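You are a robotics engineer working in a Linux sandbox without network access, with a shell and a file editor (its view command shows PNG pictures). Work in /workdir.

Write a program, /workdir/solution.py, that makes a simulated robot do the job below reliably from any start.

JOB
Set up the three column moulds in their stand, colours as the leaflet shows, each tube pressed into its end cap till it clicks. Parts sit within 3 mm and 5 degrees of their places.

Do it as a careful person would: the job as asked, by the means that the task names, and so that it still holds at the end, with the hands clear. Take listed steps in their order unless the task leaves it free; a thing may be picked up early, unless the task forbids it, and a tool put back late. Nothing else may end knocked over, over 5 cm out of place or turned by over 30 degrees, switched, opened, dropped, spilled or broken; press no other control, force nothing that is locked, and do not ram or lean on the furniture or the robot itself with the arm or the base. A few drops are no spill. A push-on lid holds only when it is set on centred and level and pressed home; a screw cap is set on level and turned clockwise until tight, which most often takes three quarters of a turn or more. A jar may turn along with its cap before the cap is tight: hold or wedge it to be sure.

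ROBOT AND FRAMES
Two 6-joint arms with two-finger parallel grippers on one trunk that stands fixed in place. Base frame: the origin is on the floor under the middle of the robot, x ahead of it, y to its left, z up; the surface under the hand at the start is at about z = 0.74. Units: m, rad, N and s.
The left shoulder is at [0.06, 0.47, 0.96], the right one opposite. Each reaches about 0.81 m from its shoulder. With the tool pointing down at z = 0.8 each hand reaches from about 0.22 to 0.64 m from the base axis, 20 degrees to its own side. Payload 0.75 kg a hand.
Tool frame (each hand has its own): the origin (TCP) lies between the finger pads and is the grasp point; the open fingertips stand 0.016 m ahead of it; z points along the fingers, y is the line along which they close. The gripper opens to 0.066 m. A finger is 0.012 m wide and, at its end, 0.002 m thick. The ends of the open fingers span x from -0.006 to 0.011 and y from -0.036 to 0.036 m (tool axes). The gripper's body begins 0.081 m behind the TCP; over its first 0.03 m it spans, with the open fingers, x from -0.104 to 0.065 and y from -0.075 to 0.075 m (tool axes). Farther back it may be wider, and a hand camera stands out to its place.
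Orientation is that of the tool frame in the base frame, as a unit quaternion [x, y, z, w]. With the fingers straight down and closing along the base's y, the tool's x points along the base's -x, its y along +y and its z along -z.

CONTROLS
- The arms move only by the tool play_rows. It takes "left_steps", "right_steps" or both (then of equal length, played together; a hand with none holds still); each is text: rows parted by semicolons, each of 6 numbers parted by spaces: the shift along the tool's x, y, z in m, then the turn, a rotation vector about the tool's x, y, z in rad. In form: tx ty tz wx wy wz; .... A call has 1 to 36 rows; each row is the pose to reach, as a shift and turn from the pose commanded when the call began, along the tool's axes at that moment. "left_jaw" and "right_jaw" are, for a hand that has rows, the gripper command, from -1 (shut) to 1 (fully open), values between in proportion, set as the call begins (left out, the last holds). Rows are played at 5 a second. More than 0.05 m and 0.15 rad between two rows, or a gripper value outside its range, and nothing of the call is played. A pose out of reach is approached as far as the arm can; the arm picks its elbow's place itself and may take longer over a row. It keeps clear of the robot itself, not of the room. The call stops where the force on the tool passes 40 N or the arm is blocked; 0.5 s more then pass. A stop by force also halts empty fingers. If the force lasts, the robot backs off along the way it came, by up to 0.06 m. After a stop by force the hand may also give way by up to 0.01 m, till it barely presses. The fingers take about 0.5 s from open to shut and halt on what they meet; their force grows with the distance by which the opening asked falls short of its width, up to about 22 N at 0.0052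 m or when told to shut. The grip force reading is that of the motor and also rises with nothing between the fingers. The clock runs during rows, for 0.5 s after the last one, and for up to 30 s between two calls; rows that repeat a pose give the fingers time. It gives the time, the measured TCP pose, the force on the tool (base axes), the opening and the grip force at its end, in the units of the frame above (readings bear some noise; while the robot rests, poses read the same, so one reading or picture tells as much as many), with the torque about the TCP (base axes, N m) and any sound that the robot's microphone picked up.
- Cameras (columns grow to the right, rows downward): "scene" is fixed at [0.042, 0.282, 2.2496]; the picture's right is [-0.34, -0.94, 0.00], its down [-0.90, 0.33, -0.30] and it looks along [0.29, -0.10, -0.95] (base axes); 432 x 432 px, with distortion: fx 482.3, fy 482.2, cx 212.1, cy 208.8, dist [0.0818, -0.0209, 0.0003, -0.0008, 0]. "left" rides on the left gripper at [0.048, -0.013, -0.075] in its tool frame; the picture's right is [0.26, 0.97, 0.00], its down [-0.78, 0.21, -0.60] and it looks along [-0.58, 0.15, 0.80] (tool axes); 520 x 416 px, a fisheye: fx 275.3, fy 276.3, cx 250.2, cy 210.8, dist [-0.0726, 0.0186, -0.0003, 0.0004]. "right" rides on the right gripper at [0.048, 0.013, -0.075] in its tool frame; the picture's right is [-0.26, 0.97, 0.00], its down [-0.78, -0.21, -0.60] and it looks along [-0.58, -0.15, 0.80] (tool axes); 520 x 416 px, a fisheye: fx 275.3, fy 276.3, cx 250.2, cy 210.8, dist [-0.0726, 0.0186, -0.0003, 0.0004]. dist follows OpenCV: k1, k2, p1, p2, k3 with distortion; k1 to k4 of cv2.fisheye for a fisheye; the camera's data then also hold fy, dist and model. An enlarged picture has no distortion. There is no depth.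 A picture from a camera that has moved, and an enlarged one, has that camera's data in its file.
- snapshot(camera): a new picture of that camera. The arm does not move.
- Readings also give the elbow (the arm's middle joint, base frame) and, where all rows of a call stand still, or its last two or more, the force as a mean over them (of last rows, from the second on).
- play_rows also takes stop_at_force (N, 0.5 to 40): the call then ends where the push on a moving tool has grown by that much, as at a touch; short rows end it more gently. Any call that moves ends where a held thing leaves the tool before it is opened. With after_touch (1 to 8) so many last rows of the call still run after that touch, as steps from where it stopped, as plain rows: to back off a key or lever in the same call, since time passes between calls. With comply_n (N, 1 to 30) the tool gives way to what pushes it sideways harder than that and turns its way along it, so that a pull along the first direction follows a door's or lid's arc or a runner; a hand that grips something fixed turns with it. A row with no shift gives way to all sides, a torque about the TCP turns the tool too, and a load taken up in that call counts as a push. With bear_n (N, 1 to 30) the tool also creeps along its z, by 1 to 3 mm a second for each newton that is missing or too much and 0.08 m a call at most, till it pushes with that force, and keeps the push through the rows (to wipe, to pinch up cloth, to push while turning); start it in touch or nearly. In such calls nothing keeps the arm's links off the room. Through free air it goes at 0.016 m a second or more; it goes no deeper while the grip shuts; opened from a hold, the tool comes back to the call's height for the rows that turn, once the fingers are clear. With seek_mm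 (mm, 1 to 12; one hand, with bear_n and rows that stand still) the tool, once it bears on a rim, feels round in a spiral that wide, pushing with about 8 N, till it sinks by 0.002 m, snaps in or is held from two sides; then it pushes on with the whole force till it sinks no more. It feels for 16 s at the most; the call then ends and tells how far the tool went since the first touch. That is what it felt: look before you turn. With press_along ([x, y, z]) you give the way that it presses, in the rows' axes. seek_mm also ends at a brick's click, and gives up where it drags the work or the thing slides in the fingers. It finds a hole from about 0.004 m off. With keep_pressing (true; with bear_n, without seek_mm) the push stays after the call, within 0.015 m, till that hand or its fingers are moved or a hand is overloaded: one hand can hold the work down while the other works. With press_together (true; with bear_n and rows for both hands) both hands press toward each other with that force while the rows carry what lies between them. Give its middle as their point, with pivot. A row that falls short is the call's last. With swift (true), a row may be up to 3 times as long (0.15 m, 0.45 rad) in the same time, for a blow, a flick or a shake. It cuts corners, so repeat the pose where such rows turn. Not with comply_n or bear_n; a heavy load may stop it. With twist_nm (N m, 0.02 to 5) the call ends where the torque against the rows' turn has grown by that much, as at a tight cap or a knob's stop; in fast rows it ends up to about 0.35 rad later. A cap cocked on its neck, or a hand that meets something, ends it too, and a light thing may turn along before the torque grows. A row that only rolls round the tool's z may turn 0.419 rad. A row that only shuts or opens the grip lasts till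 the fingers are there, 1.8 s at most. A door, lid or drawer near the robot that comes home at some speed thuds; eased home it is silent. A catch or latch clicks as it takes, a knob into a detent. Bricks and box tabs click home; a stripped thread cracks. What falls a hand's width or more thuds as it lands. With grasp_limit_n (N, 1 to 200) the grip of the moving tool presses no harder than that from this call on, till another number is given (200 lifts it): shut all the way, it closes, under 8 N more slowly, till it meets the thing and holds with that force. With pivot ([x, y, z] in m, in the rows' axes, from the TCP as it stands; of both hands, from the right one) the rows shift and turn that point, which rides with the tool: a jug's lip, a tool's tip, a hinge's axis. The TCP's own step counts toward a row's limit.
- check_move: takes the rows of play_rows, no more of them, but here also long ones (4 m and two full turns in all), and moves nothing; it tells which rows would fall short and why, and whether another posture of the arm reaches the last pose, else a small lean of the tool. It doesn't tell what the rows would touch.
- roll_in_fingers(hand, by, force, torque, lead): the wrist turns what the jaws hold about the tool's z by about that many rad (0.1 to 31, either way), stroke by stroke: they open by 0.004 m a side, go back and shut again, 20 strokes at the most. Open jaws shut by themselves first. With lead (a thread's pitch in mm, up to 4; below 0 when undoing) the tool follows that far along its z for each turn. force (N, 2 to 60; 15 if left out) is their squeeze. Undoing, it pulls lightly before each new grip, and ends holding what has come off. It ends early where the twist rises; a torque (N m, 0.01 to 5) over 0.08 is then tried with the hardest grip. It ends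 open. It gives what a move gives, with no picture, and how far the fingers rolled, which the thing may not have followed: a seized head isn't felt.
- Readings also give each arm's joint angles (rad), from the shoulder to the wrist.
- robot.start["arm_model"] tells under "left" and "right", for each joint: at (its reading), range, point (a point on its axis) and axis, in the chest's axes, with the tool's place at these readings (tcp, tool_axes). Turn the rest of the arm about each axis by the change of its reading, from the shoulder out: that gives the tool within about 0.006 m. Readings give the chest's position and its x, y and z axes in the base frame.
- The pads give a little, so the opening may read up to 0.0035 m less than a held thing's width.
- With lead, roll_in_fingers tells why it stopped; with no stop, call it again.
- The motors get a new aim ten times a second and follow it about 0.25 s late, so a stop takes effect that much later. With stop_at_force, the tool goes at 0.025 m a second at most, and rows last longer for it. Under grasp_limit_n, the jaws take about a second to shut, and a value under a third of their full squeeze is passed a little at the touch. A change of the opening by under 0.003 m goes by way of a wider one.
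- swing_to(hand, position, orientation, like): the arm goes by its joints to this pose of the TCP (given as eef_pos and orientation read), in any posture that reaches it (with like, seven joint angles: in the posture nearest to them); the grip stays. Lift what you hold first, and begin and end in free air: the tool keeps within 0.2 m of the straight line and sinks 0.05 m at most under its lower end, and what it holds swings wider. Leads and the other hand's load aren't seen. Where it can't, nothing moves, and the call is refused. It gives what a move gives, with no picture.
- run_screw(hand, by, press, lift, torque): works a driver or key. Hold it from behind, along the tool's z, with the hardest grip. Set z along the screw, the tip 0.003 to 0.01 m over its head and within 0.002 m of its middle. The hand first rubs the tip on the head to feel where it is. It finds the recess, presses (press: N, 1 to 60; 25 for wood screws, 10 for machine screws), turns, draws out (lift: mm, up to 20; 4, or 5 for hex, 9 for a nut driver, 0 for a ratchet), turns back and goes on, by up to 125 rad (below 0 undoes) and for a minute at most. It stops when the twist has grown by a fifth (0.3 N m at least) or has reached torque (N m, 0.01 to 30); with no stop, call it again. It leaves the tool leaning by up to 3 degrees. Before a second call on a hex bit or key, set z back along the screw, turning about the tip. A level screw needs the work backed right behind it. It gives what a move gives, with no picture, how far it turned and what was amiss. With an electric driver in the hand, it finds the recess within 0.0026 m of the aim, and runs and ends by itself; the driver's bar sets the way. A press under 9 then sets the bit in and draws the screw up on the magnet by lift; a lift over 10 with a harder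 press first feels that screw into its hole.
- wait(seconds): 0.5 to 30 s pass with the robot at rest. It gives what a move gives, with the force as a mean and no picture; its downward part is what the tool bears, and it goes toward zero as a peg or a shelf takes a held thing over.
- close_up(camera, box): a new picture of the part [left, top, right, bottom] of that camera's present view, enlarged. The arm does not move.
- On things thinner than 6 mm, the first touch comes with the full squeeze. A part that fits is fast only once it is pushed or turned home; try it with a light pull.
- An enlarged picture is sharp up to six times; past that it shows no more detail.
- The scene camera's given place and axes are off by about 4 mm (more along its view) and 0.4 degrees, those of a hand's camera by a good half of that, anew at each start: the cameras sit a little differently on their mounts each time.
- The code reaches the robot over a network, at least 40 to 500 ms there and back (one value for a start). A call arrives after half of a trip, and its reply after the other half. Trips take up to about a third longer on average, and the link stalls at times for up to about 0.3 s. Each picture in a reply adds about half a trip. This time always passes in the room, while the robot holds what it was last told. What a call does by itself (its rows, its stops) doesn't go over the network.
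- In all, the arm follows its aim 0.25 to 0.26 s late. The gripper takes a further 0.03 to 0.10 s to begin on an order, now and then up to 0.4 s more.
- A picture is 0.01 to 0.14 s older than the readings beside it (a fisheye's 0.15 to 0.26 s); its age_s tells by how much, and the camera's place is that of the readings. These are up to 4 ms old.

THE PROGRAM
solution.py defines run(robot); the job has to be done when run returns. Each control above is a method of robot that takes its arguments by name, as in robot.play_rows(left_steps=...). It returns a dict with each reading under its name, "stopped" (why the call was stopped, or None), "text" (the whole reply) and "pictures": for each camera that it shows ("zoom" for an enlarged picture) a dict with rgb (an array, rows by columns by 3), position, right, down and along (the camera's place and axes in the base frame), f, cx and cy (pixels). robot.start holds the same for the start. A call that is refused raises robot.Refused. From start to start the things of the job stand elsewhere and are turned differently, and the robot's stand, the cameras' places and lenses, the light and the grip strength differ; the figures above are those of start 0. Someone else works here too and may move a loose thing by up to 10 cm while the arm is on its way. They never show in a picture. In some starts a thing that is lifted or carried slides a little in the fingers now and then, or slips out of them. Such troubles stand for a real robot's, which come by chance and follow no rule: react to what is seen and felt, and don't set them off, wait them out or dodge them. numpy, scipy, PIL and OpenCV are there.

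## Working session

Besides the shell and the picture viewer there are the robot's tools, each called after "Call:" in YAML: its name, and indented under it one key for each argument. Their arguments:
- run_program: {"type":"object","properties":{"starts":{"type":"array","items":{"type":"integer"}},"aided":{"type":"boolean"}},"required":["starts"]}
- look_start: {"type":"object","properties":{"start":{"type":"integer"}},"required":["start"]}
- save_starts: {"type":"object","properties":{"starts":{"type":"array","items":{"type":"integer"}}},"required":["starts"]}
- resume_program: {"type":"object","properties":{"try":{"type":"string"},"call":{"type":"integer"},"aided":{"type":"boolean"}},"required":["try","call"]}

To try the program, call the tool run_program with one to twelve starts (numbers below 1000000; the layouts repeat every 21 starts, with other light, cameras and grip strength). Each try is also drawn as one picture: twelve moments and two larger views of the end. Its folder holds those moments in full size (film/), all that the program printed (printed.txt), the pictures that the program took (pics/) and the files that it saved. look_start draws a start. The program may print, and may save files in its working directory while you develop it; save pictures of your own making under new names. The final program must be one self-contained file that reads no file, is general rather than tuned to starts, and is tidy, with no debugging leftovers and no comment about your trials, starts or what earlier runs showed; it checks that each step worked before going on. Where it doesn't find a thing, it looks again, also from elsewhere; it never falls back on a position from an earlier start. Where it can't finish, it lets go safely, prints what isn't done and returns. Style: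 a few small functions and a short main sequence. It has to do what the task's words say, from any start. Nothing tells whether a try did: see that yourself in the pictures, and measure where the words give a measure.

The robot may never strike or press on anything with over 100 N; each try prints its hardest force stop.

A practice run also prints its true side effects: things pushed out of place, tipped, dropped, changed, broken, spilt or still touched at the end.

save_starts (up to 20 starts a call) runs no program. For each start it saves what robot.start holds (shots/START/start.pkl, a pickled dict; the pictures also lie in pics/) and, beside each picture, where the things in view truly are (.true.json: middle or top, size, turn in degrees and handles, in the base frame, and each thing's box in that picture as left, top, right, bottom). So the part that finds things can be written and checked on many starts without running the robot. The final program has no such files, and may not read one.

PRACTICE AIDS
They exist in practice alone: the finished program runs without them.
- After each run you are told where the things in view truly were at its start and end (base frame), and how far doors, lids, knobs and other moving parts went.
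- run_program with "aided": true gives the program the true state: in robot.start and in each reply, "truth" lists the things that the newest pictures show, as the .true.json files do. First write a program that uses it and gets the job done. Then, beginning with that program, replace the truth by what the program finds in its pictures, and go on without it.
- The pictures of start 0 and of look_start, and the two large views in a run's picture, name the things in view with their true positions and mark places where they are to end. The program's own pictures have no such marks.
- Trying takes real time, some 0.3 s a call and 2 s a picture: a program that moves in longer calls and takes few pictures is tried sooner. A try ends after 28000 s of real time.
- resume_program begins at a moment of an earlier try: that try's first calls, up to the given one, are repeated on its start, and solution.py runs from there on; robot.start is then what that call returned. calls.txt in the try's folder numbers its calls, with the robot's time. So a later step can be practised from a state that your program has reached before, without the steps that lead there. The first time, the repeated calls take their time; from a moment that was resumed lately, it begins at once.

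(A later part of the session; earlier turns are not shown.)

```bash
cd /workdir && cat src/c_arm.py src/d_bench.py
```

```text
# ---------------------------------------------------------------- arms

UPPER_ARM, ELBOW_CRANK, FOREARM, HAND = 0.3059, 0.1974, 0.3, 0.1997
OPEN = 0.066
# How far each joint stays behind its command: always, and for each metre of lever that the hand's weight has on it.
FRICTION, DRAG, SAG = np.array([[2.3, 4.8, 6.4, 3, 3.5, 5.3], [0, 31, 0, 0, 0, 0], [0, 52, 22, 94, 16, 0]]) / 1000
PARKED = np.array([1.45, -0.45, 1.9, 0, 1.55, 0])
CAMERA_AXES = np.array([[0.256, 0.9666, 0], [-0.7757, 0.2054, -0.5967], [-0.5768, 0.153, 0.8025]]).T


FINGER = np.array([(x, y, 16 - back) for back in (0, 8, 16, 26, 36, 48, 61, 74)
                   for x in np.linspace(max(-1 - 0.37 * back, -25), min(9 + 0.35 * back, 31), 2 + back // 18)
                   for y in (0.094 * back, min(2.5 + 0.44 * back, 27))]) * MM
HOUSING = np.vstack([block((-20, 25), (-77, 77), (-100, -70)), block((38, 66), (-27, 27), (-94, -70)),
                     block((-112, -88), (-25, 25), (-125, -100)), block((-88, -40), (-25, 25), (-142, -112)),
                     block((-42, 30), (-36, 36), (-235, -100), 24)]) * MM


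def hand_points(opening):
    finger = FINGER + Y * opening / 2
    return np.vstack([finger, finger * (1, -1, 1), HOUSING])


class Arm:
    """One arm. Joint angles are as the motors read them; poses are true ones, by what its camera has taught."""

    def __init__(self, robot, name):
        self.robot, self.name, self.side = robot, name, 1 if name == "left" else -1
        self.shoulder = np.add(robot.start["arm_model"][name]["point"][1], robot.start["chest position"])
        self.parked = PARKED * (self.side, 1, 1, 1, 1, 1)
        mirror = np.diag([1, self.side, 1])
        axes = mirror @ CAMERA_AXES * (self.side, 1, 1)
        self.mount = shift(mirror @ (0.048, -0.013, -0.075)) @ turn(Rotation.from_matrix(axes).as_rotvec())
        self.sightings, self.flaws = [], np.zeros(len(FLAW_SIZES))
        self.friction, self.opening, self.sounds = FRICTION, OPEN, ""
        self.other = self.held = self.grip = self.source = None
        self.read(robot.start)
        self.command = self.q - SAG * self.levers(self.q)

    def links(self, q):
        """The poses of elbow and tool for ideal joints."""
        q = np.moveaxis(q, -1, 0)
        elbow = shift(self.shoulder) @ turn(Z, q[0]) @ turn(Y, q[1] + ELBOW_CRANK) @ shift(Z * UPPER_ARM) @ turn(Y, q[2] - ELBOW_CRANK)
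        return elbow, elbow @ shift(Z * FOREARM) @ turn(Z, q[3]) @ turn(Y, q[4]) @ turn(Z, q[5]) @ shift(Z * HAND)

    def tool(self, q=None, flaws=None):
        q, flaws = self.q if q is None else q, self.flaws if flaws is None else flaws
        return shift(flaws[6:9]) @ self.links(q + flaws[:6])[1] @ motion(flaws[9:], 0 * Z)

    def jacobian(self, q, point=np.eye(4)):
        poses = self.tool(q + 1e-5 * np.eye(7, 6)) @ point
        return difference(poses[:6], poses[6]).T / 1e-5

    def levers(self, q):
        heights = (self.tool(q[..., None, :] + 1e-5 * np.eye(7, 6)) @ shift(Z * -0.12))[..., 2, 3]
        return (heights[..., 6:] - heights[..., :6]) / 1e-5

    def solve(self, poses):
        """The joint angles for tool poses; NaN where the arm does not get there."""
        poses = shift(-self.flaws[6:9]) @ poses @ inv(motion(self.flaws[9:], 0 * Z))
        x, y, z = np.moveaxis(poses[..., :3, 3] - HAND * poses[..., :3, 2] - self.shoulder, -1, 0)
        bend = np.arccos(np.clip((x * x + y * y + z * z - UPPER_ARM ** 2 - FOREARM ** 2) / (2 * UPPER_ARM * FOREARM), -1, 1))
        waist = np.arctan2(y, x)
        lift = np.arctan2(np.hypot(x, y), z) - np.arctan2(FOREARM * np.sin(bend), UPPER_ARM + FOREARM * np.cos(bend))
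        m = turn(Y, -lift - bend) @ turn(Z, -waist) @ poses
        twist, pitch, roll = np.arctan2(m[..., 1, 2], m[..., 0, 2]), np.arccos(m[..., 2, 2].clip(-1, 1)), np.arctan2(m[..., 2, 1], -m[..., 2, 0])
        fine = ((bend > 0.2) & (bend < 2.5) & (np.hypot(x, y) > 0.19) & (lift < 1.39) & (abs(twist) < 2.9) & (abs(roll) < 3)
                & (pitch > 0.15) & (pitch < np.where(abs(roll) < 1.8, 2, 1.65)))
        q = np.stack([waist, lift - ELBOW_CRANK, bend + ELBOW_CRANK, twist, pitch, roll], -1) - self.flaws[:6]
        return np.where(fine[..., None], q, np.nan)

    def learn(self, camera_pose):
        """Fits the arm's flaws to the places where its camera was seen to be."""
        self.sightings = [s for s in self.sightings if abs(s[0] - self.q).max() > 0.1] + [(self.q, camera_pose @ inv(self.mount))]
        DEV.note("sight", self.name, self.q, camera_pose @ inv(self.mount))  #DEV
        postures, seen = map(np.array, zip(*self.sightings))

        def misses(flaws):
            return np.append(difference(self.tool(postures, flaws), seen) / loose(0.001, 0.004), flaws / FLAW_SIZES)
        now = misses(self.flaws)
        slopes = np.stack([(misses(self.flaws + 1e-5 * e) - now) / 1e-5 for e in np.eye(len(self.flaws))], 1)
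        self.flaws = self.flaws - np.linalg.lstsq(slopes, now, rcond=None)[0]

    def body(self, q, opening=None):
        """Points on hand and forearm, for one or many postures."""
        elbow = shift(self.flaws[6:9]) @ self.links(q + self.flaws[:6])[0]
        return np.concatenate([apply(self.tool(q), hand_points(opening or self.opening)), apply(elbow, SLEEVE)], -2)

    def screens(self, q, width):
        """The hand as things that hide others."""
        fingers = self.tool(q) @ shift(X * 0.003) @ turn(Z, np.array([0, np.pi])) @ shift(Y * width / 2)
        return [Thing("palm", "black", self.tool(q)), *(Thing("finger", "black", pose) for pose in fingers)]

    def look(self, centre, radius):
        return close_up(self.robot, self.name, self.tool() @ self.mount, centre, radius)

    def read(self, reply):
        q = np.delete(reply[self.name + "_joint angles"], 2) * (-self.side, 1, 1, -self.side, 1, -self.side)
        miss = reply[self.name + "_eef_pos"] - self.links(q)[1][:3, 3]
        slopes = self.jacobian(q)[:3]
        self.q = q + slopes.T @ np.linalg.solve(slopes @ slopes.T + 0.02 * np.eye(3), miss)
        self.width, self.force = reply[self.name + "_gripper_width"], np.array(reply[self.name + "_wrist_force"])
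        self.sounds += reply["text"]

    def play(self, commands, **options):
        """Sends joint commands as rows, split where they would be too long."""
        rows = [self.command]
        for q in commands:
            step = difference(self.links(q)[1], self.links(rows[-1])[1])
            rows += list(np.linspace(rows[-1], q, int(max(norm(step[:3]) / 0.047, norm(step[3:]) / 0.145)) + 2)[1:])
        for k in range(1, len(rows), 36):
            steps = inv(self.links(self.command)[1]) @ self.links(np.array(rows[k:k + 36]))[1]
            text = ";".join(" ".join(f"{v:.6f}" for v in difference(step, np.eye(4))) for step in steps)
            reply = self.robot.play_rows(**{self.name + "_steps": text}, **options)
            self.read(reply)
            self.other.read(reply)
            self.command = rows[k:k + 36][-1]
            if reply["stopped"]:
                self.command = self.q - SAG * self.levers(self.q)
                raise Setback(f"the {self.name} arm was stopped: {reply['stopped']}")

    def follow(self, path, free=True, **options):
        """Goes through the postures, each joint led by its friction; where the way is free it learns from its miss."""
        leads = [np.zeros(6)]
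        for step in np.diff([self.q, *path], axis=0):
            leads.append(np.where(abs(step) > 0.0003, np.sign(step), leads[-1]))
        begin = self.q  #DEV
        levers = self.levers(np.array(path))
        resting = path - SAG * levers
        commands = resting + leads[1:] * (self.friction + DRAG * levers)
        self.play([*commands, commands[-1], commands[-1], resting[-1]], **options)
        miss = (path[-1] - self.q).clip(-0.02, 0.02)
        DEV.note("follow", self.name, path[-1], path[-1] - begin, miss, resting[-1] - path[-1], self.friction + DRAG * levers[-1], difference(self.tool(), self.tool(path[-1])), free)  #DEV
        if free:
            self.command = self.command - miss * (0.4, 0.55, 0.3, 0.3, 0.3, 0.3)
            self.friction = (self.friction + leads[-1] * miss * (0.1, 0.25, 0.06, 0.03, 0.06, 0.03)).clip(-0.2 * DRAG, 0.03)

    def towards(self, pose, point=np.eye(4), spin=1.0, q=None):
        """The nearest posture that brings a point of the tool to the pose; spin weighs its turn about the vertical."""
        q = self.q if q is None else q
        weight = np.array([1, 1, 1, 0.1, 0.1, 0.1 * spin])
        for _ in range(4):
            slopes, miss = self.jacobian(q, point) * weight[:, None], weight * offset(pose, self.tool(q) @ point, spin)
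            q = q + np.linalg.solve(slopes.T @ slopes + 2e-4 * np.eye(6), slopes.T @ miss)
        return q

    def line(self, pose, point, spin, pace):
        """The postures that take a point of the tool straight to the pose."""
        begin, path = self.tool() @ point, [self.q]
        step = offset(pose, begin, spin)
        for part in np.linspace(0, 1, int(max(norm(step[:3]) / pace, norm(step[3:5]) / 0.06)) + 2)[1:]:
            path.append(self.towards(motion(step * part, begin[:3, 3]) @ begin, point, spin, path[-1]))
        return np.array(path[1:])

    def slide(self, pose, point=np.eye(4), spin=1.0, pace=0.012, **options):
        self.follow(self.line(pose, point, spin, pace), **options)

    def wriggle(self, pose, spin, width):
        """Lowers what it holds to the pose, circling by the easy joints alone so that it finds its way in."""
        path = np.linspace(self.q, self.towards(pose, self.grip, spin), 9)[np.arange(1, 34).clip(0, 8)]
        sweep = np.interp(np.arange(33), (1, 27, 32), (0, width, 0)) * np.exp(0.8j * np.arange(33))
        slopes = self.jacobian(path[-1], self.grip)[:3] * (1, 0, 1, 0.5, 1, 0)
        easy = slopes.T @ inv(slopes @ slopes.T + 0.0003 * np.eye(3))
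        self.follow(path + np.c_[sweep.real, sweep.imag] @ easy.T[:2] * (1, 0, 1, 0.5, 1, 0), free=False)

    def settle(self, pose, point=np.eye(4), spin=1.0, within=0.001, tries=5):
        """Moves a point of the tool to the pose, again and again till the readings agree."""
        for _ in range(tries):
            miss = offset(pose, self.tool() @ point, spin)
            if norm(miss * (1, 1, 0.35, 0.03, 0.03, 0.03 * spin)) < within:
                return
            self.slide(pose, point, spin)

    def jaws(self, opening, **options):
        self.opening = opening or self.opening
        self.play([self.command] * 3, **{self.name + "_jaw": float(np.clip(2 * opening / OPEN - 1, -1, 1))}, **options)


SLEEVE = block((-24, 24), (-28, 28), (0, 290), 48) * MM
FLAW_SIZES = np.r_[0.015, 0.015, 0.02, 0.05, 0.05, 0.05, loose(0.01, 0.003, 0.004), 0.02, 0.02, 0.02]


# ---------------------------------------------------------------- the bench as the scene camera shows it

PAINTS = ("purple", "teal", "yellow")
BOARD_FROM_STAND = shift((-0.07, 0, 0))
BENCH_MIDDLE, BENCH_SPAN = np.array([0.52, 0.05, TABLE_Z]), (0.42, 0.7)
LEAFLET_LEAN = 1.03
SEAT = {"cap": 10.5, "yoke": 68, "tube": 13.2, "rod": 13.2, "guide": 115.2}  # mm over the stand's foot
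LYING = {"cap": np.pi / 2, "guide": np.pi / 2, "tube": 1.545, "rod": 1.69}  # tilt of a part on its side


class Bench:
    """What stands where."""

    def __init__(self, robot):
        self.robot, self.camera = robot, View(robot.start["pictures"]["scene"]).pose
        self.arms = left, right = Arm(robot, "left"), Arm(robot, "right")
        left.other, right.other = right, left
        self.stand, self.board, self.leaflet = Thing("stand", "wooden"), Thing("board", "green"), Thing("leaflet", "white")
        self.parts = [Thing("yoke", "wooden"), *(Thing(*name) for name in [("cap", "orange"), ("tube", "white")] * 3),
                      *(Thing(kind, colour) for kind in ("guide", "rod") for colour in PAINTS)]

    def things(self, *without):
        held = [arm.held for arm in self.arms]
        return [t for t in (self.stand, self.board, self.leaflet, *self.parts) if t.pose is not None and t not in (*without, *held)]

    def fixture(self):
        """The stand with all that is seated in it."""
        return replace(self.stand, riders=[t.at(inv(self.stand.pose) @ t.pose) for t in self.parts if t.slot is not None])

    def screens(self, *without):
        """All that may hide something, the hands and what they hold included."""
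        things = [t for t in (self.stand, *self.parts) if t.pose is not None and t not in without]
        return things + [screen for arm in self.arms for screen in arm.screens(arm.q, arm.width)]

    def look(self, centre, radius):
        return close_up(self.robot, "scene", self.camera, np.asarray(centre, float), radius)

    def seat(self, kind, slot):
        """Where a part belongs; slots count from the left."""
        return self.stand.pose @ shift(np.array([0, (1 - slot) * PITCH, SEAT[kind]]) * MM)

    def rested(self, thing, way=Z):
        """The thing's pose, moved along the way onto whatever is under it."""
        points = surface(thing)
        floor = np.full(len(points), {"stand": BOARD_Z, "yoke": BOARD_Z + 0.01, "leaflet": BOARD_Z}.get(thing.kind, TABLE_Z))
        for fixture in (self.board, self.stand) if thing.kind in SEAT else ():
            plate = SHAPES[fixture.kind][0]
            over = (abs(apply(inv(fixture.pose), points)[:, :2]) / MM + 5 < plate.size).all(1)
            floor[over] = floor[over].clip(BOARD_Z + plate.z1 * MM)
        return shift(way / way[2] * (floor - points[:, 2]).max()) @ thing.pose


def attitudes(kind, upset):
    """The ways in which a thing may stand, or lie when upset."""
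    if kind == "leaflet":
        return turn(Z, np.arange(-0.5, 0.51, 0.03)) @ turn(Y, -LEAFLET_LEAN)
    if kind not in ROUND:
        return turn(Z, np.arange(-1.56, 1.6, 0.03) if upset else np.arange(-0.21, 0.22, 0.03))
    return [turn(Y, np.pi), *turn(Z, np.arange(48) * np.pi / 24) @ turn(Y, LYING[kind])] if upset else [np.eye(4)]


def candidates(bench, view, thing, upset):
    """Scored poses at which the thing's outline and colour show in a wide view, outside the known things."""
    mask, step = view.mask(thing.colour), 0.08 if thing.kind in ROUND else 0.2
    pixels = np.argwhere(mask)[:, ::-1]
    for known in bench.things(bench.board, *[bench.stand] * upset):
        covered = hidden(known, view.on_level(pixels, TABLE_Z), view.eye, -3)
        mask[tuple(pixels[covered].T[::-1])], pixels = 0, pixels[~covered]
    level = BOARD_Z + (0.015 if upset else HEIGHT[thing.kind] * MM / 2)
    cells, counts = np.unique(np.round(view.on_level(pixels, level)[:, :2] / step) * step, axis=0, return_counts=True)
    cells = cells[(counts > 25) & (abs(cells - BENCH_MIDDLE[:2]) < BENCH_SPAN).all(1)]
    scored = [(0, shift((*cell, level) - thing.at(a).middle) @ a) for cell in cells for a in attitudes(thing.kind, upset)]
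    for spread, grain in ((0.6 * step, 0.003), (0.015, 0.0015)):
        scored = match(view, thing, [pose for _, pose in scored], spread, mask=mask, grain=grain)[:30]
        scored = [(score, bench.rested(thing.at(pose), pose[:3, 3] - view.eye)) for score, pose in scored]
    return scored


def inspect(bench, thing, spot, upset):
    """Fits the thing in a close view of the spot; the fit counts only as far as the thing's colour fills it."""
    def rest(pose):
        return bench.rested(thing.at(pose), spot - view.eye)

    def fitted(pose, sway):
        for reaches in ((8, 8, 5, 5, 3), (3, 2, 1.5)):
            pose, *_ = fit = refine(view, thing.at(pose), (0.03, 0.03, 0.0002, sway, sway, 0.2), screens, rest(pose), reaches)
        return fit

    view = bench.look(spot, 0.03 + 1.2 * extent(thing.kind))
    mask, screens = view.mask(thing.colour), [t for t in bench.things() if t.kind in ROUND]
    poses = [shift(spot - thing.at(a).middle) @ a for a in attitudes(thing.kind, upset)]
    for spread, keep in ((0.5 * extent(thing.kind), 12), (0.012, 8)):
        poses = [rest(pose) for _, pose in match(view, thing, poses, spread, screens, mask, 0.002)[:keep]]
    best = max((fitted(pose, 0.03 if upset or thing.kind not in SEAT else 0.002) for pose in poses), key=lambda fit: fit.count)
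    if thing.kind in ("cap", "guide", "yoke") and tilt(best.pose) < 0.1:
        leaning = max((fitted(motion(v, thing.at(best.pose).middle) @ best.pose, 0.2) for v in leans(0.27)), key=lambda fit: fit.count)
        best = leaning if leaning.share > best.share + 0.12 else best
    ground = view.on_level(np.indices(mask.shape)[::-1, ::3, ::3].reshape(2, -1).T, TABLE_Z)
    inside, around = (hidden(thing.at(best.pose), ground, view.eye, skin) for skin in (0, -8))
    filled = np.subtract(*(mask[::3, ::3].ravel()[area].sum() / (area.sum() + 1) for area in (inside, around & ~inside)))
    best = best._replace(share=best.share * min(1, filled / (0.6 if upset else 0.04 if thing.colour == "white" else 0.3)))
    DEV.fit(view, thing.at(poses[0]), best, screens)  #DEV
    DEV.say("inspect", thing, best, "filled %.2f" % filled)  #DEV
    return best


def search(bench, thing, views, upset):
    """Gives the thing a pose if the wide views show it."""
    scored = [s for view in views for s in candidates(bench, View(view.lens, bench.camera), thing, upset)]
    best, taken, tried = Fit(None, 0.52), [t.middle for t in bench.things() if t.kind in ROUND], []
    for _, pose in sorted(scored, key=lambda s: -s[0]):
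        spot = thing.at(pose).middle
        if best.share < 0.7 and len(tried) < 4 and all(norm(spot - other) > 0.03 for other in tried + taken):
            tried.append(spot)
            best = max(best, inspect(bench, thing, spot, upset), key=lambda fit: fit.share)
    thing.pose = best.pose


def level_camera(bench):
    """The stand is level on its board, which tells how the scene camera is off."""
    view = bench.look(bench.stand.middle, 0.19)
    seen = locate(view, bench.stand, loose(0.03, 0.1), 0.01).pose
    bench.stand.pose = shift((*seen[:2, 3], BOARD_Z)) @ turn(Z, np.arctan2(-seen[0, 1], seen[1, 1]))
    bench.camera, bench.board.pose = bench.stand.pose @ inv(seen) @ bench.camera, bench.stand.pose @ BOARD_FROM_STAND


def survey(bench):
    """Finds every thing that has no pose, with the arms drawn aside; looks again with them elsewhere."""
    for waist in (1.45, 2.0, 0.9):
        missing = [t for t in (bench.stand, bench.leaflet, *bench.parts) if t.pose is None]
        if not missing:
            return
        for arm in bench.arms:
            travel(bench, arm, np.r_[arm.side * waist, PARKED[1:]])
        views = [bench.look(BENCH_MIDDLE + (x, y, 0), 0.32) for x in (-0.16, 0.16) for y in (-0.43, 0, 0.43)]
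        for upset, thing in product((False, True), missing):
            if thing.pose is None and (thing is bench.stand or bench.stand.pose is not None):
                search(bench, thing, views, upset)
            if bench.board.pose is None and bench.stand.pose is not None:
                level_camera(bench)


def read_leaflet(bench):
    """The colours of the moulds from left to right, as the leaflet's view from above shows them."""
    moulds = apply(bench.leaflet.pose, np.array([block((-97, -77), (y - 10, y + 10), (0, 0), 1) for y in (-130, -151, -172)]) * MM)
    view = bench.look(moulds.mean((0, 1)), 0.09)
    r, g, b = cv2.split(np.log(cv2.remap(cv2.blur(view.rgb, (3, 3)), np.float32(view.project(moulds)), None, cv2.INTER_LINEAR) + 5.0))
    signs = {"purple": b - g + 0.5 * (r - g), "teal": g - r, "yellow": np.minimum(r, g) - b}
    order = {np.percentile(sign, 88, axis=1).argmax(): colour for colour, sign in signs.items()}
    DEV.say("leaflet", {c: np.percentile(s, 88, axis=1).round(2).tolist() for c, s in signs.items()})  #DEV
    if len(order) < 3:
        raise Setback("the leaflet's colours can't be read")
    return [order[slot] for slot in range(3)]
```

```bash
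cd /workdir && cat src/e_plan.py
```

```text
# ---------------------------------------------------------------- planning

# Ways to hold a part: place on it (y, z in mm), mm ahead of the TCP, least and most degrees off its axis, cost.
HOLDS = {"cap": [(0, 19, 8, 0, 56, 0), (0, 6, 8, 128, 144, 1)],
         "guide": [(0, 17.5, 8, 0, 56, 0), (0, 11.5, 8, 128, 144, 1)],
         "tube": [(0, 102, 5, 0, 64, 0), (0, 84, 4, 56, 104, 1), (0, 26, 4, 88, 136, 2)],
         "rod": [(0, 132, 4, 24, 80, 0), (0, 105, 12, 48, 96, 2), (0, 45, 10, 64, 144, 3)],
         "yoke": [(y, 8, 8, 0, 48, 0) for y in (-PITCH / 2, PITCH / 2)]}
WIDTH = {"cap": 0.057, "guide": 0.055, "tube": 0.053, "rod": 0.008, "yoke": 0.022}
# What a part goes into or over on its way down, and how high over its seat it is when it gets there.
GATES = {"cap": [("stand", 0.0075)], "yoke": [("stand", 0.021)], "tube": [("yoke", 0.067), ("cap", 0.0213)],
         "rod": [("tube", 0.11)], "guide": [("rod", 0.042), ("tube", 0.008)]}
RISE = 0.04
Plan = namedtuple("Plan", "cost arm hold pick_spin put_spin goal")


def gape(part):
    return min(OPEN, WIDTH[part.kind] + 0.024)


def room(things, points):
    """How much room the points have to the things and the table."""
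    low, high = points.reshape(-1, 3).min(0), points.reshape(-1, 3).max(0)
    near = [t for t in things if t.kind not in ROUND or norm(t.middle - t.middle.clip(low, high)) < 0.11]
    return np.minimum(distance(near, points), points[..., 2] - TABLE_Z)


def strain(q):
    """How awkward postures are; infinite if they are out of reach."""
    _, lift, elbow, twist, pitch, roll = np.moveaxis(q, -1, 0)
    cost = (np.exp((0.55 - elbow) / 0.1) + np.exp((elbow - 2.6) / 0.1) + np.exp((lift - 1.15) / 0.03) + np.exp((0.27 - pitch) / 0.08)
            + 0.15 * twist ** 2 + 0.06 * roll ** 2 + np.exp((abs(roll) - 2.9) / 0.06))
    return np.nan_to_num(cost, nan=np.inf)


def crowding(things, arm, q, opening):
    """How near the arm comes to things in these postures; infinite if it would touch."""
    gaps = room(things, arm.body(q, opening))
    gaps[..., 2 * len(FINGER):] -= 0.004
    return np.where(gaps.min(-1) < -0.001, np.inf, 0.5 * np.exp(-gaps / 0.004).sum(-1))


def holds(kind):
    for y, z, ahead, least, most, cost in HOLDS[kind]:
        for lean in {k * a for a in range(least, most + 1, 8) for k in (-1, 1)}:
            hold = shift((0, y * MM, z * MM)) @ turn(Y, np.pi - np.radians(lean)) @ shift((-4 * MM, 0, -ahead * MM))
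            yield hold, cost + ((abs(lean) - 24) / 60) ** 2


def headroom(bench, part, pose):
    """How far straight up from the pose the part is free to be carried."""
    free = bench.seat(part.kind, 1)[2, 3] + GATES[part.kind][0][1] + 0.02
    in_stand = min(norm((bench.seat(part.kind, slot) - pose)[:2, 3]) for slot in range(3)) < 0.015
    return max(RISE, in_stand * (free - pose[2, 3]))


def plan_move(bench, arm, part, start, goal):
    """The best way for the arm to take the part from the start and lower it into the goal."""
    things = bench.things(part)
    spins = turn(Z, np.arange(0, 2 * np.pi, np.pi / 18 if part.kind in ROUND else np.pi))
    ends = [shift(np.outer((0, 0.5, 1), Z * headroom(bench, part, pose)))[:, None] @ pose @ spins for pose in (start, shift(Z * 0.002) @ goal)]
    options = []
    for hold, cost in holds(part.kind):
        postures = np.array([arm.solve(poses @ hold) for poses in ends])
        costs = strain(postures).max(1) + cost / 2
        options.append((costs.min(1).sum(), hold, postures, costs))
    best = Plan(np.inf, arm, None, None, None, goal)
    for bound, hold, postures, costs in sorted(options, key=lambda option: option[0]):
        if bound >= best.cost:
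            break
        for q, cost in zip(postures, costs):
            cost[cost < np.inf] += crowding(things, arm, q[:, cost < np.inf], gape(part)).max(0)
        if costs.min(1).sum() < best.cost:
            best = Plan(costs.min(1).sum(), arm, hold, *spins[costs.argmin(1)], goal)
    return best


def free_spots(bench, part, arms, radius):
    """A few level, empty places on the board or just before it, handy for the arms."""
    edge = SHAPES["board"][0].size[0] * MM
    rows = [(x, 0) for x in np.linspace(radius - edge, edge - radius, 9)] + [(-edge - 0.036, TABLE_Z - BOARD_Z)] * (radius < 0.04)
    spots = apply(bench.board.pose, np.array([(x, y, z) for x, z in rows for y in np.arange(radius - 0.42, 0.42 - radius, 0.02)]))
    battens = Thing("battens", "wooden", bench.board.pose @ shift((-0.085, 0, 0)))
    space = distance([battens, *bench.things(part, bench.board)], spots + Z * 0.012) - radius
    cost = np.max([abs(norm((spots - arm.shoulder)[:, :2], axis=1) - 0.45) for arm in arms], axis=0) + 0.15 * np.exp(-space / 0.02)
    chosen = []
    for k in np.argsort(cost + 0.06 * (spots[:, 2] < BOARD_Z - 0.004)):
        if space[k] > 0.004 and len(chosen) < 4 and all(norm(spots[k] - spot) > 0.05 for spot in chosen):
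            chosen.append(spots[k])
    return chosen


def plan_next(bench, part, goal):
    """The part's next move: into its goal, else to a place from where a hand can take it on."""
    def best(plans):
        return min(plans, key=lambda plan: plan.cost, default=Plan(np.inf, *[None] * 5))

    def by_way_of(first, pose, onward):
        plan = plan_move(bench, first, part, part.pose, pose)
        return plan._replace(cost=plan.cost + 3 + onward(pose).cost) if plan.cost < np.inf else plan

    def finish(pose):
        return best(plan_move(bench, arm, part, pose, goal) for arm in bench.arms)

    plan = finish(part.pose) if tilt(part.pose) < 0.7 else best([])
    near = min(bench.arms, key=lambda arm: norm(arm.shoulder - part.middle))
    if plan.cost > 8 and part.kind in ROUND:
        far = min(bench.arms, key=lambda arm: norm(arm.shoulder - goal[:3, 3]))
        plan = best([plan, *(by_way_of(near, shift(spot), finish) for spot in free_spots(bench, part, (near, far), 0.034))])
    if plan.cost == np.inf and part.kind in ROUND:
        plan = best(plan_move(bench, near, part, part.pose, pose) for pose in lying_poses(bench, part, near))
    if plan.cost == np.inf:
        raise Setback(f"no hand can take the {part} where it is")
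    DEV.say("plan", part, plan)  #DEV
    return plan


def lying_poses(bench, part, arm):
    """Places to lay the part on its side, across the arm's way, so that it can be stood up from there."""
    for spot, side in product(free_spots(bench, part, [arm], HEIGHT[part.kind] * MM / 2 + 0.03), (-1.2, 0, 1.2)):
        away = spot - arm.shoulder
        attitude = turn(Z, np.arctan2(away[1], away[0]) + side) @ turn(Y, -LYING[part.kind])
        yield bench.rested(part.at(shift(spot - part.at(attitude).middle) @ attitude))


def spaced(arm, corners):
    """Postures along the way through the corners, a row apart, gently at both ends."""
    tools = arm.tool(corners)
    lengths = [max(norm(difference(a, b)[:3]) / 0.034, norm(p - q) / 0.15, 0.01) for a, b, p, q in zip(tools, tools[1:], corners, corners[1:])]
    marks = np.r_[0, np.cumsum(lengths)]
    steps = np.minimum(1, 0.35 * np.minimum(k := np.arange(1, int(marks[-1]) + 4), k[::-1]))
    return np.stack([np.interp(np.cumsum(steps) / steps.sum() * marks[-1], marks, joint) for joint in corners.T], 1)


def travel(bench, arm, goal):
    """Takes the arm, with what it holds, to a posture by the shortest of some detours that is clear."""
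    if abs(goal - arm.q).max() < 0.03:
        return
    things, other = bench.things(), cKDTree(arm.other.body(arm.other.q))
    load = surface(arm.held.at(arm.grip)) if arm.held else np.zeros((1, 3))

    def gaps(path):
        points = np.concatenate([arm.body(path), apply(arm.tool(path), load)], 1)
        return np.minimum(room(things, points).min(1), other.query(points[:, ::3], distance_upper_bound=0.08)[0].min(1) - 0.03)

    def detours(q):
        inward = -np.array([np.cos(q[0]), np.sin(q[0]), 0])
        moves = [Z * up + inward * back for up in (0, 0.03, 0.06, 0.1, 0.15, 0.21) for back in (0, 0.05, 0.13) if up or back]
        return [q, *(p for p in arm.solve(shift(moves) @ arm.tool(q)) if abs(p - q).max() < 1.5)]

    ways = [np.array([arm.q, a, b, goal]) for a in detours(arm.q) for b in detours(goal)]
    ends, end_gaps, best = arm.tool(ways[0][::3])[:, None, :3, 3], gaps(ways[0][::3])[:, None], (-np.inf, None)
    for way in sorted(ways, key=lambda way: norm(np.diff(way, axis=0) * (1, 1, 1, 0.3, 0.3, 0.3), axis=1).sum()):
        path = spaced(arm, way)
        wanted = (end_gaps - 0.003 + 0.15 * norm(arm.tool(path)[:, :3, 3] - ends, axis=2)).min(0).clip(None, 0.025)
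        best = max(best, ((gaps(path) - wanted).min(), path), key=lambda option: option[0])
        if best[0] >= 0:
            break
    DEV.say("travel", arm.name, "spare %.3f rows %d" % (best[0], len(best[1])))  #DEV
    if best[0] < -0.02:
        raise Setback(f"the {arm.name} arm has no clear way")
    arm.follow(best[1])


def vantages(bench, arm, target, ranges, busy=np.full((1, 3), 9.0)):
    """Clear postures in which the arm's camera looks down at the target from one of the ranges."""
    sight = turn(Y, 0.25)[:3, :3] @ unit(-arm.mount[:3, 3])
    bearing = np.arctan2(*(target - arm.shoulder)[1::-1])
    stances = [(lean, 0) for lean in (0.15, 0.3, 0.45, 0.6)] + [(lean, roll) for lean in (0.85, 1.0, 1.15) for roll in (-2.8, 2.8)]
    q = arm.solve(np.array([shift(target) @ turn(Z, bearing + side) @ turn(Y, np.pi - lean) @ turn(Z, roll) @ shift(-arm.mount[:3, 3] - reach * sight)
                            for side in np.arange(-0.75, 0.8, 0.25) for lean, roll in stances for reach in ranges]))
    q = q[strain(q) < 2.5]
    points = arm.body(q, OPEN)[:, ::2]
    return q[(room(bench.things(), points).min(1) > 0.025) & (cKDTree(busy).query(points, distance_upper_bound=0.1)[0].min(1) > 0.065)]


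def calibrate(bench, arm):
    """Finds how the hand's camera sits by its fingers, then how the arm's readings are off by views of the stand."""
    options = vantages(bench, arm, bench.stand.middle, (0.26, 0.33, 0.4))
    chosen = [options[np.argmax(arm.tool(options)[:, 2, 3] - abs(options[:, 5]))]]
    while len(chosen) < 3:
        chosen.append(options[np.argmax(norm(options[:, None] - chosen, axis=2).min(1) - 9 * (options[:, 5] * arm.side < -2))])
    for q in chosen:
        travel(bench, arm, q)
        if not arm.sightings:
            view = close_up(bench.robot, arm.name, arm.mount, 0 * Z, 0.055)
            fingers = Thing("fingers", "black", np.eye(4))
            fit = locate(view, fingers, loose(0.003, 0.002), 0.007, (), depths_and_rolls(view, fingers, 0.06, 0))
            DEV.say("fingers", fit)  #DEV
            arm.mount = inv(fit.pose) @ arm.mount if fit.share > 0.6 else arm.mount
        steady(bench, arm, arm.look(bench.stand.middle, 0.16), rough=True)
    if len(arm.sightings) < 2:
        raise Setback(f"the {arm.name} camera does not find the stand")


def steady(bench, arm, view, rough=False):
    """Corrects the pose of a view of the arm's camera by the stand in it; tells whether the stand was made out."""
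    stand, screens = bench.fixture(), [t for t in bench.screens(bench.stand) if t.slot is None]
    pose = view.pose
    for spread, slack, depth, roll in [(0.045, loose(0.02, 0.1), 0.06, 0.12)] * rough + [(0.01, loose(0.003, 0.01), 0, 0)]:
        fit = locate(View(view.lens, pose), stand, slack, spread, screens, depths_and_rolls(view, stand, depth, roll))
        pose = stand.pose @ inv(fit.pose) @ pose
    DEV.say("steady", view.lens.get("number"), arm.name, "s%.2f n%d" % fit[1:3], difference(pose @ inv(arm.mount), arm.tool()))  #DEV
    if fit.share < 0.45:
        return False
    view.pose = pose
    if fit.count > 100:
        arm.learn(pose)
    return True
```

```bash
cd /workdir && cat src/f_job.py src/z_dev.py build.py dev/sub.py tr.sh
```

```text
# ---------------------------------------------------------------- the job

def make_way(bench, arm, postures):
    """Draws the other arm aside if it is near any of the postures."""
    if cKDTree(np.vstack(arm.body(postures))).query(arm.other.body(arm.other.q))[0].min() < 0.06:
        travel(bench, arm.other, arm.other.parked)


def best_vantage(bench, part, plan, postures):
    """The posture from which the other hand's camera sees most of the part as it goes into its place."""
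    arm, watcher = plan.arm, plan.arm.other
    entering = part.at(shift(Z * (GATES[part.kind][0][1] + 0.004)) @ plan.goal)
    points, screens = surface(entering), bench.things(part, bench.board) + arm.screens(postures[-1], WIDTH[part.kind])
    busy = np.vstack([*arm.body(postures, OPEN), points + Z * 0.03])
    options = vantages(bench, watcher, entering.pose[:3, 3], np.add((0.16, 0.2, 0.25, 0.31), 0.6 * extent(part.kind)), busy)

    def merit(q):
        eye = (watcher.tool(q) @ watcher.mount)[:3, 3]
        sight = eye - entering.pose[:3, 3]
        return visible(screens, points, eye).mean() - 1.5 * norm(sight) - abs(unit(sight)[2] - 0.8) - 0.04 * norm(q - watcher.q) - 0.05 * strain(q)

    return max(options, key=merit, default=watcher.parked)


def eyed(bench, arm, part, slack, spread, variants=leans()):
    """The part's pose as the camera of the hand over it shows it."""
    view = arm.look((part.middle + arm.tool()[:3, 3]) / 2, 0.03 + extent(part.kind))
    fit = locate(view, part, slack, spread, bench.screens(part), variants)
    DEV.say("eyed", part, fit, difference(fit.pose, part.pose))  #DEV
    if fit.share < 0.5:
        part.pose = None
        raise Setback(f"the {part} is not where it was")
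    return fit.pose


def take(bench, part, plan):
    """Picks up the part under the hand."""
    arm = plan.arm

    def grasp(rise):
        return shift(Z * rise) @ part.pose @ plan.pick_spin @ plan.hold

    part.pose = eyed(bench, arm, part, loose(0.008, 0.1, 0.003), 0.02, leans(0.2) if part.kind in ("cap", "guide") else leans())
    arm.settle(grasp(0.02), within=0.002)
    part.pose = eyed(bench, arm, part, loose(0.003, 0.03), 0.004)
    arm.settle(grasp(0), within=0.0015)
    arm.jaws(0)
    DEV.say("shut %.4f" % arm.width, difference(arm.tool(), grasp(0)))  #DEV
    arm.held, arm.grip, arm.source = part, inv(arm.tool()) @ part.pose, part.pose
    arm.slide(grasp(headroom(bench, part, part.pose)))
    check_grip(arm)


def check_grip(arm):
    part = arm.held
    part.pose = arm.tool() @ arm.grip
    if abs(arm.width + 0.002 - WIDTH[part.kind]) > (0.0035 if part.kind == "rod" else 0.007):
        part.pose = arm.held = None
        raise Setback(f"the {part} is not in the fingers")


def watch(bench, part, target, mouth):
    """The part's pose by the cameras of both hands, each view shifted so that the target's mouth is where it is thought to be."""
    centre, radius = (mouth[:3, 3] + part.middle) / 2, max(0.1, extent(part.kind))
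    views = [view for arm, view in [(arm, arm.look(centre, radius)) for arm in bench.arms] if steady(bench, arm, view)]
    for view in views * (target is not bench.stand):
        seen = locate(view, target, loose(0.001, 0.01, 0.0003), 0.002, bench.screens(target))
        DEV.say("  target", view.lens.get("number"), target, seen, difference(seen.pose @ inv(target.pose) @ mouth, mouth))  #DEV
        if seen.share > 0.5:
            view.pose = shift(mouth[:3, 3] - apply(seen.pose @ inv(target.pose), mouth[:3, 3])) @ view.pose
    return triangulate(views, part, loose(0.003, 0.05), 0.008, bench.screens(part), leans(0.08), 2)


def thread(bench, arm, target, mouth):
    """Lines the held part up just over the target's mouth and lowers it till it has gone in."""
    part = arm.held
    spin = 4 if part.kind == "yoke" else 0

    def miss():
        check_grip(arm)
        pose = watch(bench, part, target, mouth)
        if pose is None:
            raise Setback(f"the {part} can't be made out over its place")
        part.pose, arm.grip = pose, inv(arm.tool()) @ pose
        DEV.say("OFF", part, target.kind, offset(pose, mouth, spin), DEV.true(part))  #DEV
        return offset(pose, mouth, spin)

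    miss()
    for width in (0.0015, 0.002, 0.003, 0.002, 0.004):
        for _ in range(3):
            arm.settle(shift(Z * 0.003) @ mouth, arm.grip, spin, 0.0008)
            if norm(miss() * (1, 1, 0.1, 0.03, 0.03, 0.03 * spin)) < 0.0013:
                break
        arm.wriggle(shift(Z * -0.0065) @ mouth, spin, width)
        after = miss()
        if after[2] < -0.002 - norm(after[3:5]) * WIDTH[part.kind]:
            return
    raise Setback(f"the {part} does not go into its place")


def press(arm, seat):
    """Pushes the held tube down, harder and harder, till it clicks."""
    arm.sounds = ""
    for depth in (0.002, 0.008, 0.016, 0.026, 0.038):
        arm.slide(shift(Z * -depth) @ seat, arm.grip, 0, 0.004, free=False)
        DEV.say("press", depth, offset(arm.tool() @ arm.grip, seat), arm.force)  #DEV
        if "click" in arm.sounds:
            return


def release(arm):
    part, arm.held = arm.held, None
    part.pose = arm.tool() @ arm.grip
    arm.follow([arm.q], free=False)
    arm.jaws(gape(part))
    arm.slide(shift(Z * RISE) @ arm.tool())


def set_down(bench, arm, pose, q=None):
    spin = arm.held.kind == "yoke"
    travel(bench, arm, arm.towards(shift(Z * RISE) @ pose, arm.grip, q=q))
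    check_grip(arm)
    arm.settle(shift(Z * 0.006) @ pose, arm.grip, spin, 0.002)
    arm.slide(shift(Z * -0.001) @ pose, arm.grip, spin, 0.002, free=False)
    release(arm)


def insert(bench, arm, slot):
    """Brings the held part down into its seat and lets go; sets its slot if it is then seen to sit there."""
    part = arm.held
    for kind, height in GATES[part.kind]:
        target = next(t for t in (bench.stand, *bench.parts) if t.kind == kind and (t.slot == slot or kind not in ROUND))
        astray = np.eye(4) if target is bench.stand else target.pose @ inv(bench.seat(kind, target.slot))
        mouth = shift(Z * height) @ bench.seat(part.kind, slot)
        mouth[:2, 3] = apply(astray, mouth[:3, 3])[:2]
        thread(bench, arm, target, mouth)
    seat = shift(Z * -height) @ mouth
    if part.kind == "tube":
        press(arm, seat)
    else:
        arm.slide(shift(Z * -0.002) @ seat, arm.grip, 0, 0.005, free=False)
    release(arm)
    part.pose = seat
    part.pose = watch(bench, part, target, seat)
    DEV.say("PLACED", part, part.pose is not None and offset(part.pose, seat), part.pose is not None and DEV.true(part))  #DEV
    if part.pose is not None and abs(offset(part.pose, seat) / loose(0.0025, 0.045, 0.002)).max() < 1:
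        part.slot = slot


def move(bench, part, slot):
    """Takes the part one move on toward its slot."""
    seat = bench.seat(part.kind, slot)
    plan = plan_next(bench, part, seat)
    arm, final, top = plan.arm, plan.goal is seat, headroom(bench, part, plan.goal)
    postures = arm.solve(np.array([shift(Z * rise) @ pose @ plan.hold for pose, rises in (
        (part.pose @ plan.pick_spin, (RISE, 0)), (plan.goal @ plan.put_spin, (top, 0.002, top - 0.018))) for rise in rises]))
    make_way(bench, arm, postures[:2] if final else postures)
    travel(bench, arm, postures[0])
    arm.jaws(gape(part))
    if final:
        travel(bench, arm.other, best_vantage(bench, part, plan, postures))
    take(bench, part, plan)
    goal = plan.goal @ plan.put_spin @ inv(plan.pick_spin)
    if final:
        travel(bench, arm, arm.towards(shift(Z * top) @ goal, arm.grip, q=postures[2]))
        insert(bench, arm, slot)
    else:
        set_down(bench, arm, goal, postures[2])


def let_go(bench):
    """Puts back whatever a hand still holds."""
    for arm in bench.arms:
        if arm.held:
            check_grip(arm)
            arm.slide(shift(Z * headroom(bench, arm.held, arm.held.pose)) @ arm.tool())
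            set_down(bench, arm, arm.source, arm.solve(arm.source @ inv(arm.grip)))


def install(bench, kind, colour, slot):
    """Seats a part of that kind in the slot, trying again after each setback."""
    for _ in range(12):
        try:
            let_go(bench)
            survey(bench)
            spare = [t for t in bench.things() if t.kind == kind and t.slot is None and (t.colour == colour or t.colour not in PAINTS)]
            if not spare:
                break
            part = min(spare, key=lambda t: norm(t.middle - bench.stand.middle))
            move(bench, part, slot)
            if part.slot is not None:
                DEV.state(bench)  #DEV
                return
        except Setback as setback:
            DEV.say("SETBACK", setback)  #DEV
            print(f"Trying again: {setback}.")
    raise Setback(f"the {kind} of the {colour} mould could not be put in")


def assemble(bench, colours):
    for kind in SEAT:
        for slot in (1,) if kind == "yoke" else (2, 1, 0) if kind in ("cap", "tube") else (0, 1, 2):
            if not any(t.kind == kind and t.slot == slot for t in bench.parts):
                install(bench, kind, colours[slot], slot)


def run(robot):
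    bench = Bench(robot)
    survey(bench)
    colours = read_leaflet(bench)
    for arm in bench.arms:
        travel(bench, arm.other, arm.other.parked)
        calibrate(bench, arm)
    DEV.state(bench)  #DEV
    assemble(bench, colours)
    for arm in bench.arms:
        travel(bench, arm, arm.parked)


# ---------------------------------------------------------------- development harness
import pickle, time, traceback


class Dev:
    views = 4

    def __init__(self):
        self.log, self.t0, self.n, self.zooms, self.truth, self.clock, self.spent = [], time.time(), 0, 0, [], 0, {}

    def fmt(self, a):
        if isinstance(a, Fit):
            return f"fit[{self.fmt(a.pose)} s{a.share:.2f} n{a.count:.0f}]"
        if isinstance(a, Plan):
            z = a.hold[:3, 2]
            return f"plan[{a.cost:.1f} {a.arm.name} h{a.hold[2, 3] * 1000:.0f} lean{np.degrees(np.arctan2(z[0], -z[2])):.0f} goal {self.fmt(a.goal)}]"
        if isinstance(a, np.ndarray) and a.shape == (4, 4):
            return "(%.1f %.1f %.1f t%.1f)" % (*(a[:3, 3] * 1000), np.degrees(tilt(a)))
        if isinstance(a, np.ndarray) and a.shape == (6,):
            return "<%.1f %.1f %.1f|%.1f %.1f %.1f>" % (*(a[:3] * 1000), *np.degrees(a[3:]))
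        return str(a)

    def say(self, *a):
        line = f"#{self.n} z{self.zooms} {self.clock:.0f}s/{time.time() - self.t0:.0f} " + " ".join(map(self.fmt, a))
        with open("trace.txt", "a") as f:
            f.write(line + "\n")

    def note(self, *a):
        self.log.append((self.n, self.zooms) + a)

    def fit(self, view, thing, best, screens):
        pack = lambda t: (t.kind, t.colour, t.pose, None, [pack(r) for r in t.riders])
        self.note("fit", view.lens.get("number"), view.pose, pack(thing), tuple(best), [pack(t) for t in screens])

    def true(self, thing):
        ts = [t for t in self.truth if t["name"].endswith(thing.kind)]
        t = min(ts, key=lambda t: norm(t["centre"] - thing.middle), default=None)
        return t and f"true({t['centre'][0] * 1000:.0f} {t['centre'][1] * 1000:.0f} {t['centre'][2] * 1000:.0f} t{t['tilt']})"

    def state(self, bench):
        pack = lambda t: (t.pose, t.slot)
        arms = [{k: (bench.parts.index(v) if isinstance(v, Thing) else list(v) if isinstance(v, list) else v) for k, v in vars(a).items() if k not in ("robot", "sounds", "other")} for a in bench.arms]
        self.note("state", bench.camera, [pack(t) for t in (bench.stand, bench.board, bench.leaflet, *bench.parts)], arms)
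        self.say("STATE")
        self.save()

    def restore(self, bench, run, call):
        log = pickle.load(open(f"/workdir/runs/{run}/log.pkl", "rb"))
        _, _, _, bench.camera, things, arms = [e for e in log if e[2] == "state" and e[0] == call][-1]
        for t, (pose, slot) in zip((bench.stand, bench.board, bench.leaflet, *bench.parts), things):
            t.pose, t.slot = pose, slot
        for a, d in zip(bench.arms, arms):
            vars(a).update(d)
            a.held = None if a.held is None else bench.parts[a.held]
        self.n = call

    def save(self):
        pickle.dump(self.log, open("log.pkl", "wb"))


class Spy:
    def __init__(self, robot):
        self.robot, self.start, self.Refused = robot, dict(robot.start), robot.Refused
        DEV.truth = robot.start.get("truth", [])

    def __getattr__(self, name):
        def call(**k):
            t = time.time()
            r = getattr(self.robot, name)(**k)
            DEV.n += 1
            DEV.spent[name] = DEV.spent.get(name, 0) + time.time() - t
            DEV.truth, DEV.clock = r.get("truth", DEV.truth), r.get("clock", DEV.clock)
            if "zoom" in r.get("pictures", {}):
                DEV.zooms += 1
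                r["pictures"]["zoom"]["number"] = DEV.zooms
            DEV.note("call", name, k, {a: b for a, b in r.items() if a != "pictures"})
            extra = [l for l in r["text"].split("\n") if not l.startswith(("left_", "right_", "clock", "chest", "left joints", "right joints"))]
            if extra and name != "close_up":
                DEV.say("REPLY", name, r["stopped"], extra)
            return r
        return call


def resumed(robot, run, call):
    robot.start = pickle.load(open(f"/workdir/runs/{run}/start.pkl", "rb"))
    pickle.dump(robot.start, open("start.pkl", "wb"))
    bench = Bench(robot)
    DEV.restore(bench, run, call)
    return bench


DEV = Dev()
job = run


def run(robot):
    try:
        spy = Spy(robot)
        if "arm_model" in robot.start and len(robot.start.get("pictures", {})) == 3:
            pickle.dump(robot.start, open("start.pkl", "wb"))
        (globals().get("experiment") or job)(spy)
    except Exception:
        DEV.say(traceback.format_exc())
        print(traceback.format_exc()[-700:])
    finally:
        DEV.say("END", {k: round(v) for k, v in DEV.spent.items()})
        DEV.save()
"""build.py [dev [experiment.py] | final]"""
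import sys,glob
mode=sys.argv[1] if len(sys.argv)>1 else 'dev'
s=''.join(open(f).read() for f in sorted(glob.glob('/workdir/src/[a-y]_*.py')))
lib=s+open('/workdir/src/z_dev.py').read()
open('/workdir/dev/lib.py','w').write(lib)
if mode=='final':
    s=''.join(l for l in s.splitlines(True) if not l.rstrip().endswith('#DEV'));assert 'DEV' not in s
else: s=lib+''.join(open(f).read() for f in sys.argv[2:])
compile(s,'solution.py','exec');open('/workdir/solution.py','w').write(s);print(len(s.splitlines()),'lines')
import re
def sub(f,a,b):
    f='/workdir/src/'+f;s=open(f).read();assert s.count(a)==1,(f,s.count(a),a);open(f,'w').write(s.replace(a,b))
def put(f,name,new):
    """replace a def (top level or method) by name"""
    f='/workdir/src/'+f;L=open(f).read().split('\n')
    i=[k for k,l in enumerate(L) if re.match(r'\s*def '+name+r'\(',l)];assert len(i)==1,(f,name,i);i=i[0]
    ind=len(L[i])-len(L[i].lstrip());j=i+1
    while j<len(L) and (not L[j].strip() or len(L[j])-len(L[j].lstrip())>ind): j+=1
    if new:
        while not L[j-1].strip(): j-=1
    open(f,'w').write('\n'.join(L[:i]+(new.strip('\n').split('\n') if new else [])+L[j:]))
#!/bin/bash
# tr.sh run [grep -v pattern] : trace without survey
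grep -v "inspect\|FOUND\|${2:-travel}" /workdir/runs/$1/trace.txt | cut -c1-${3:-190}
```

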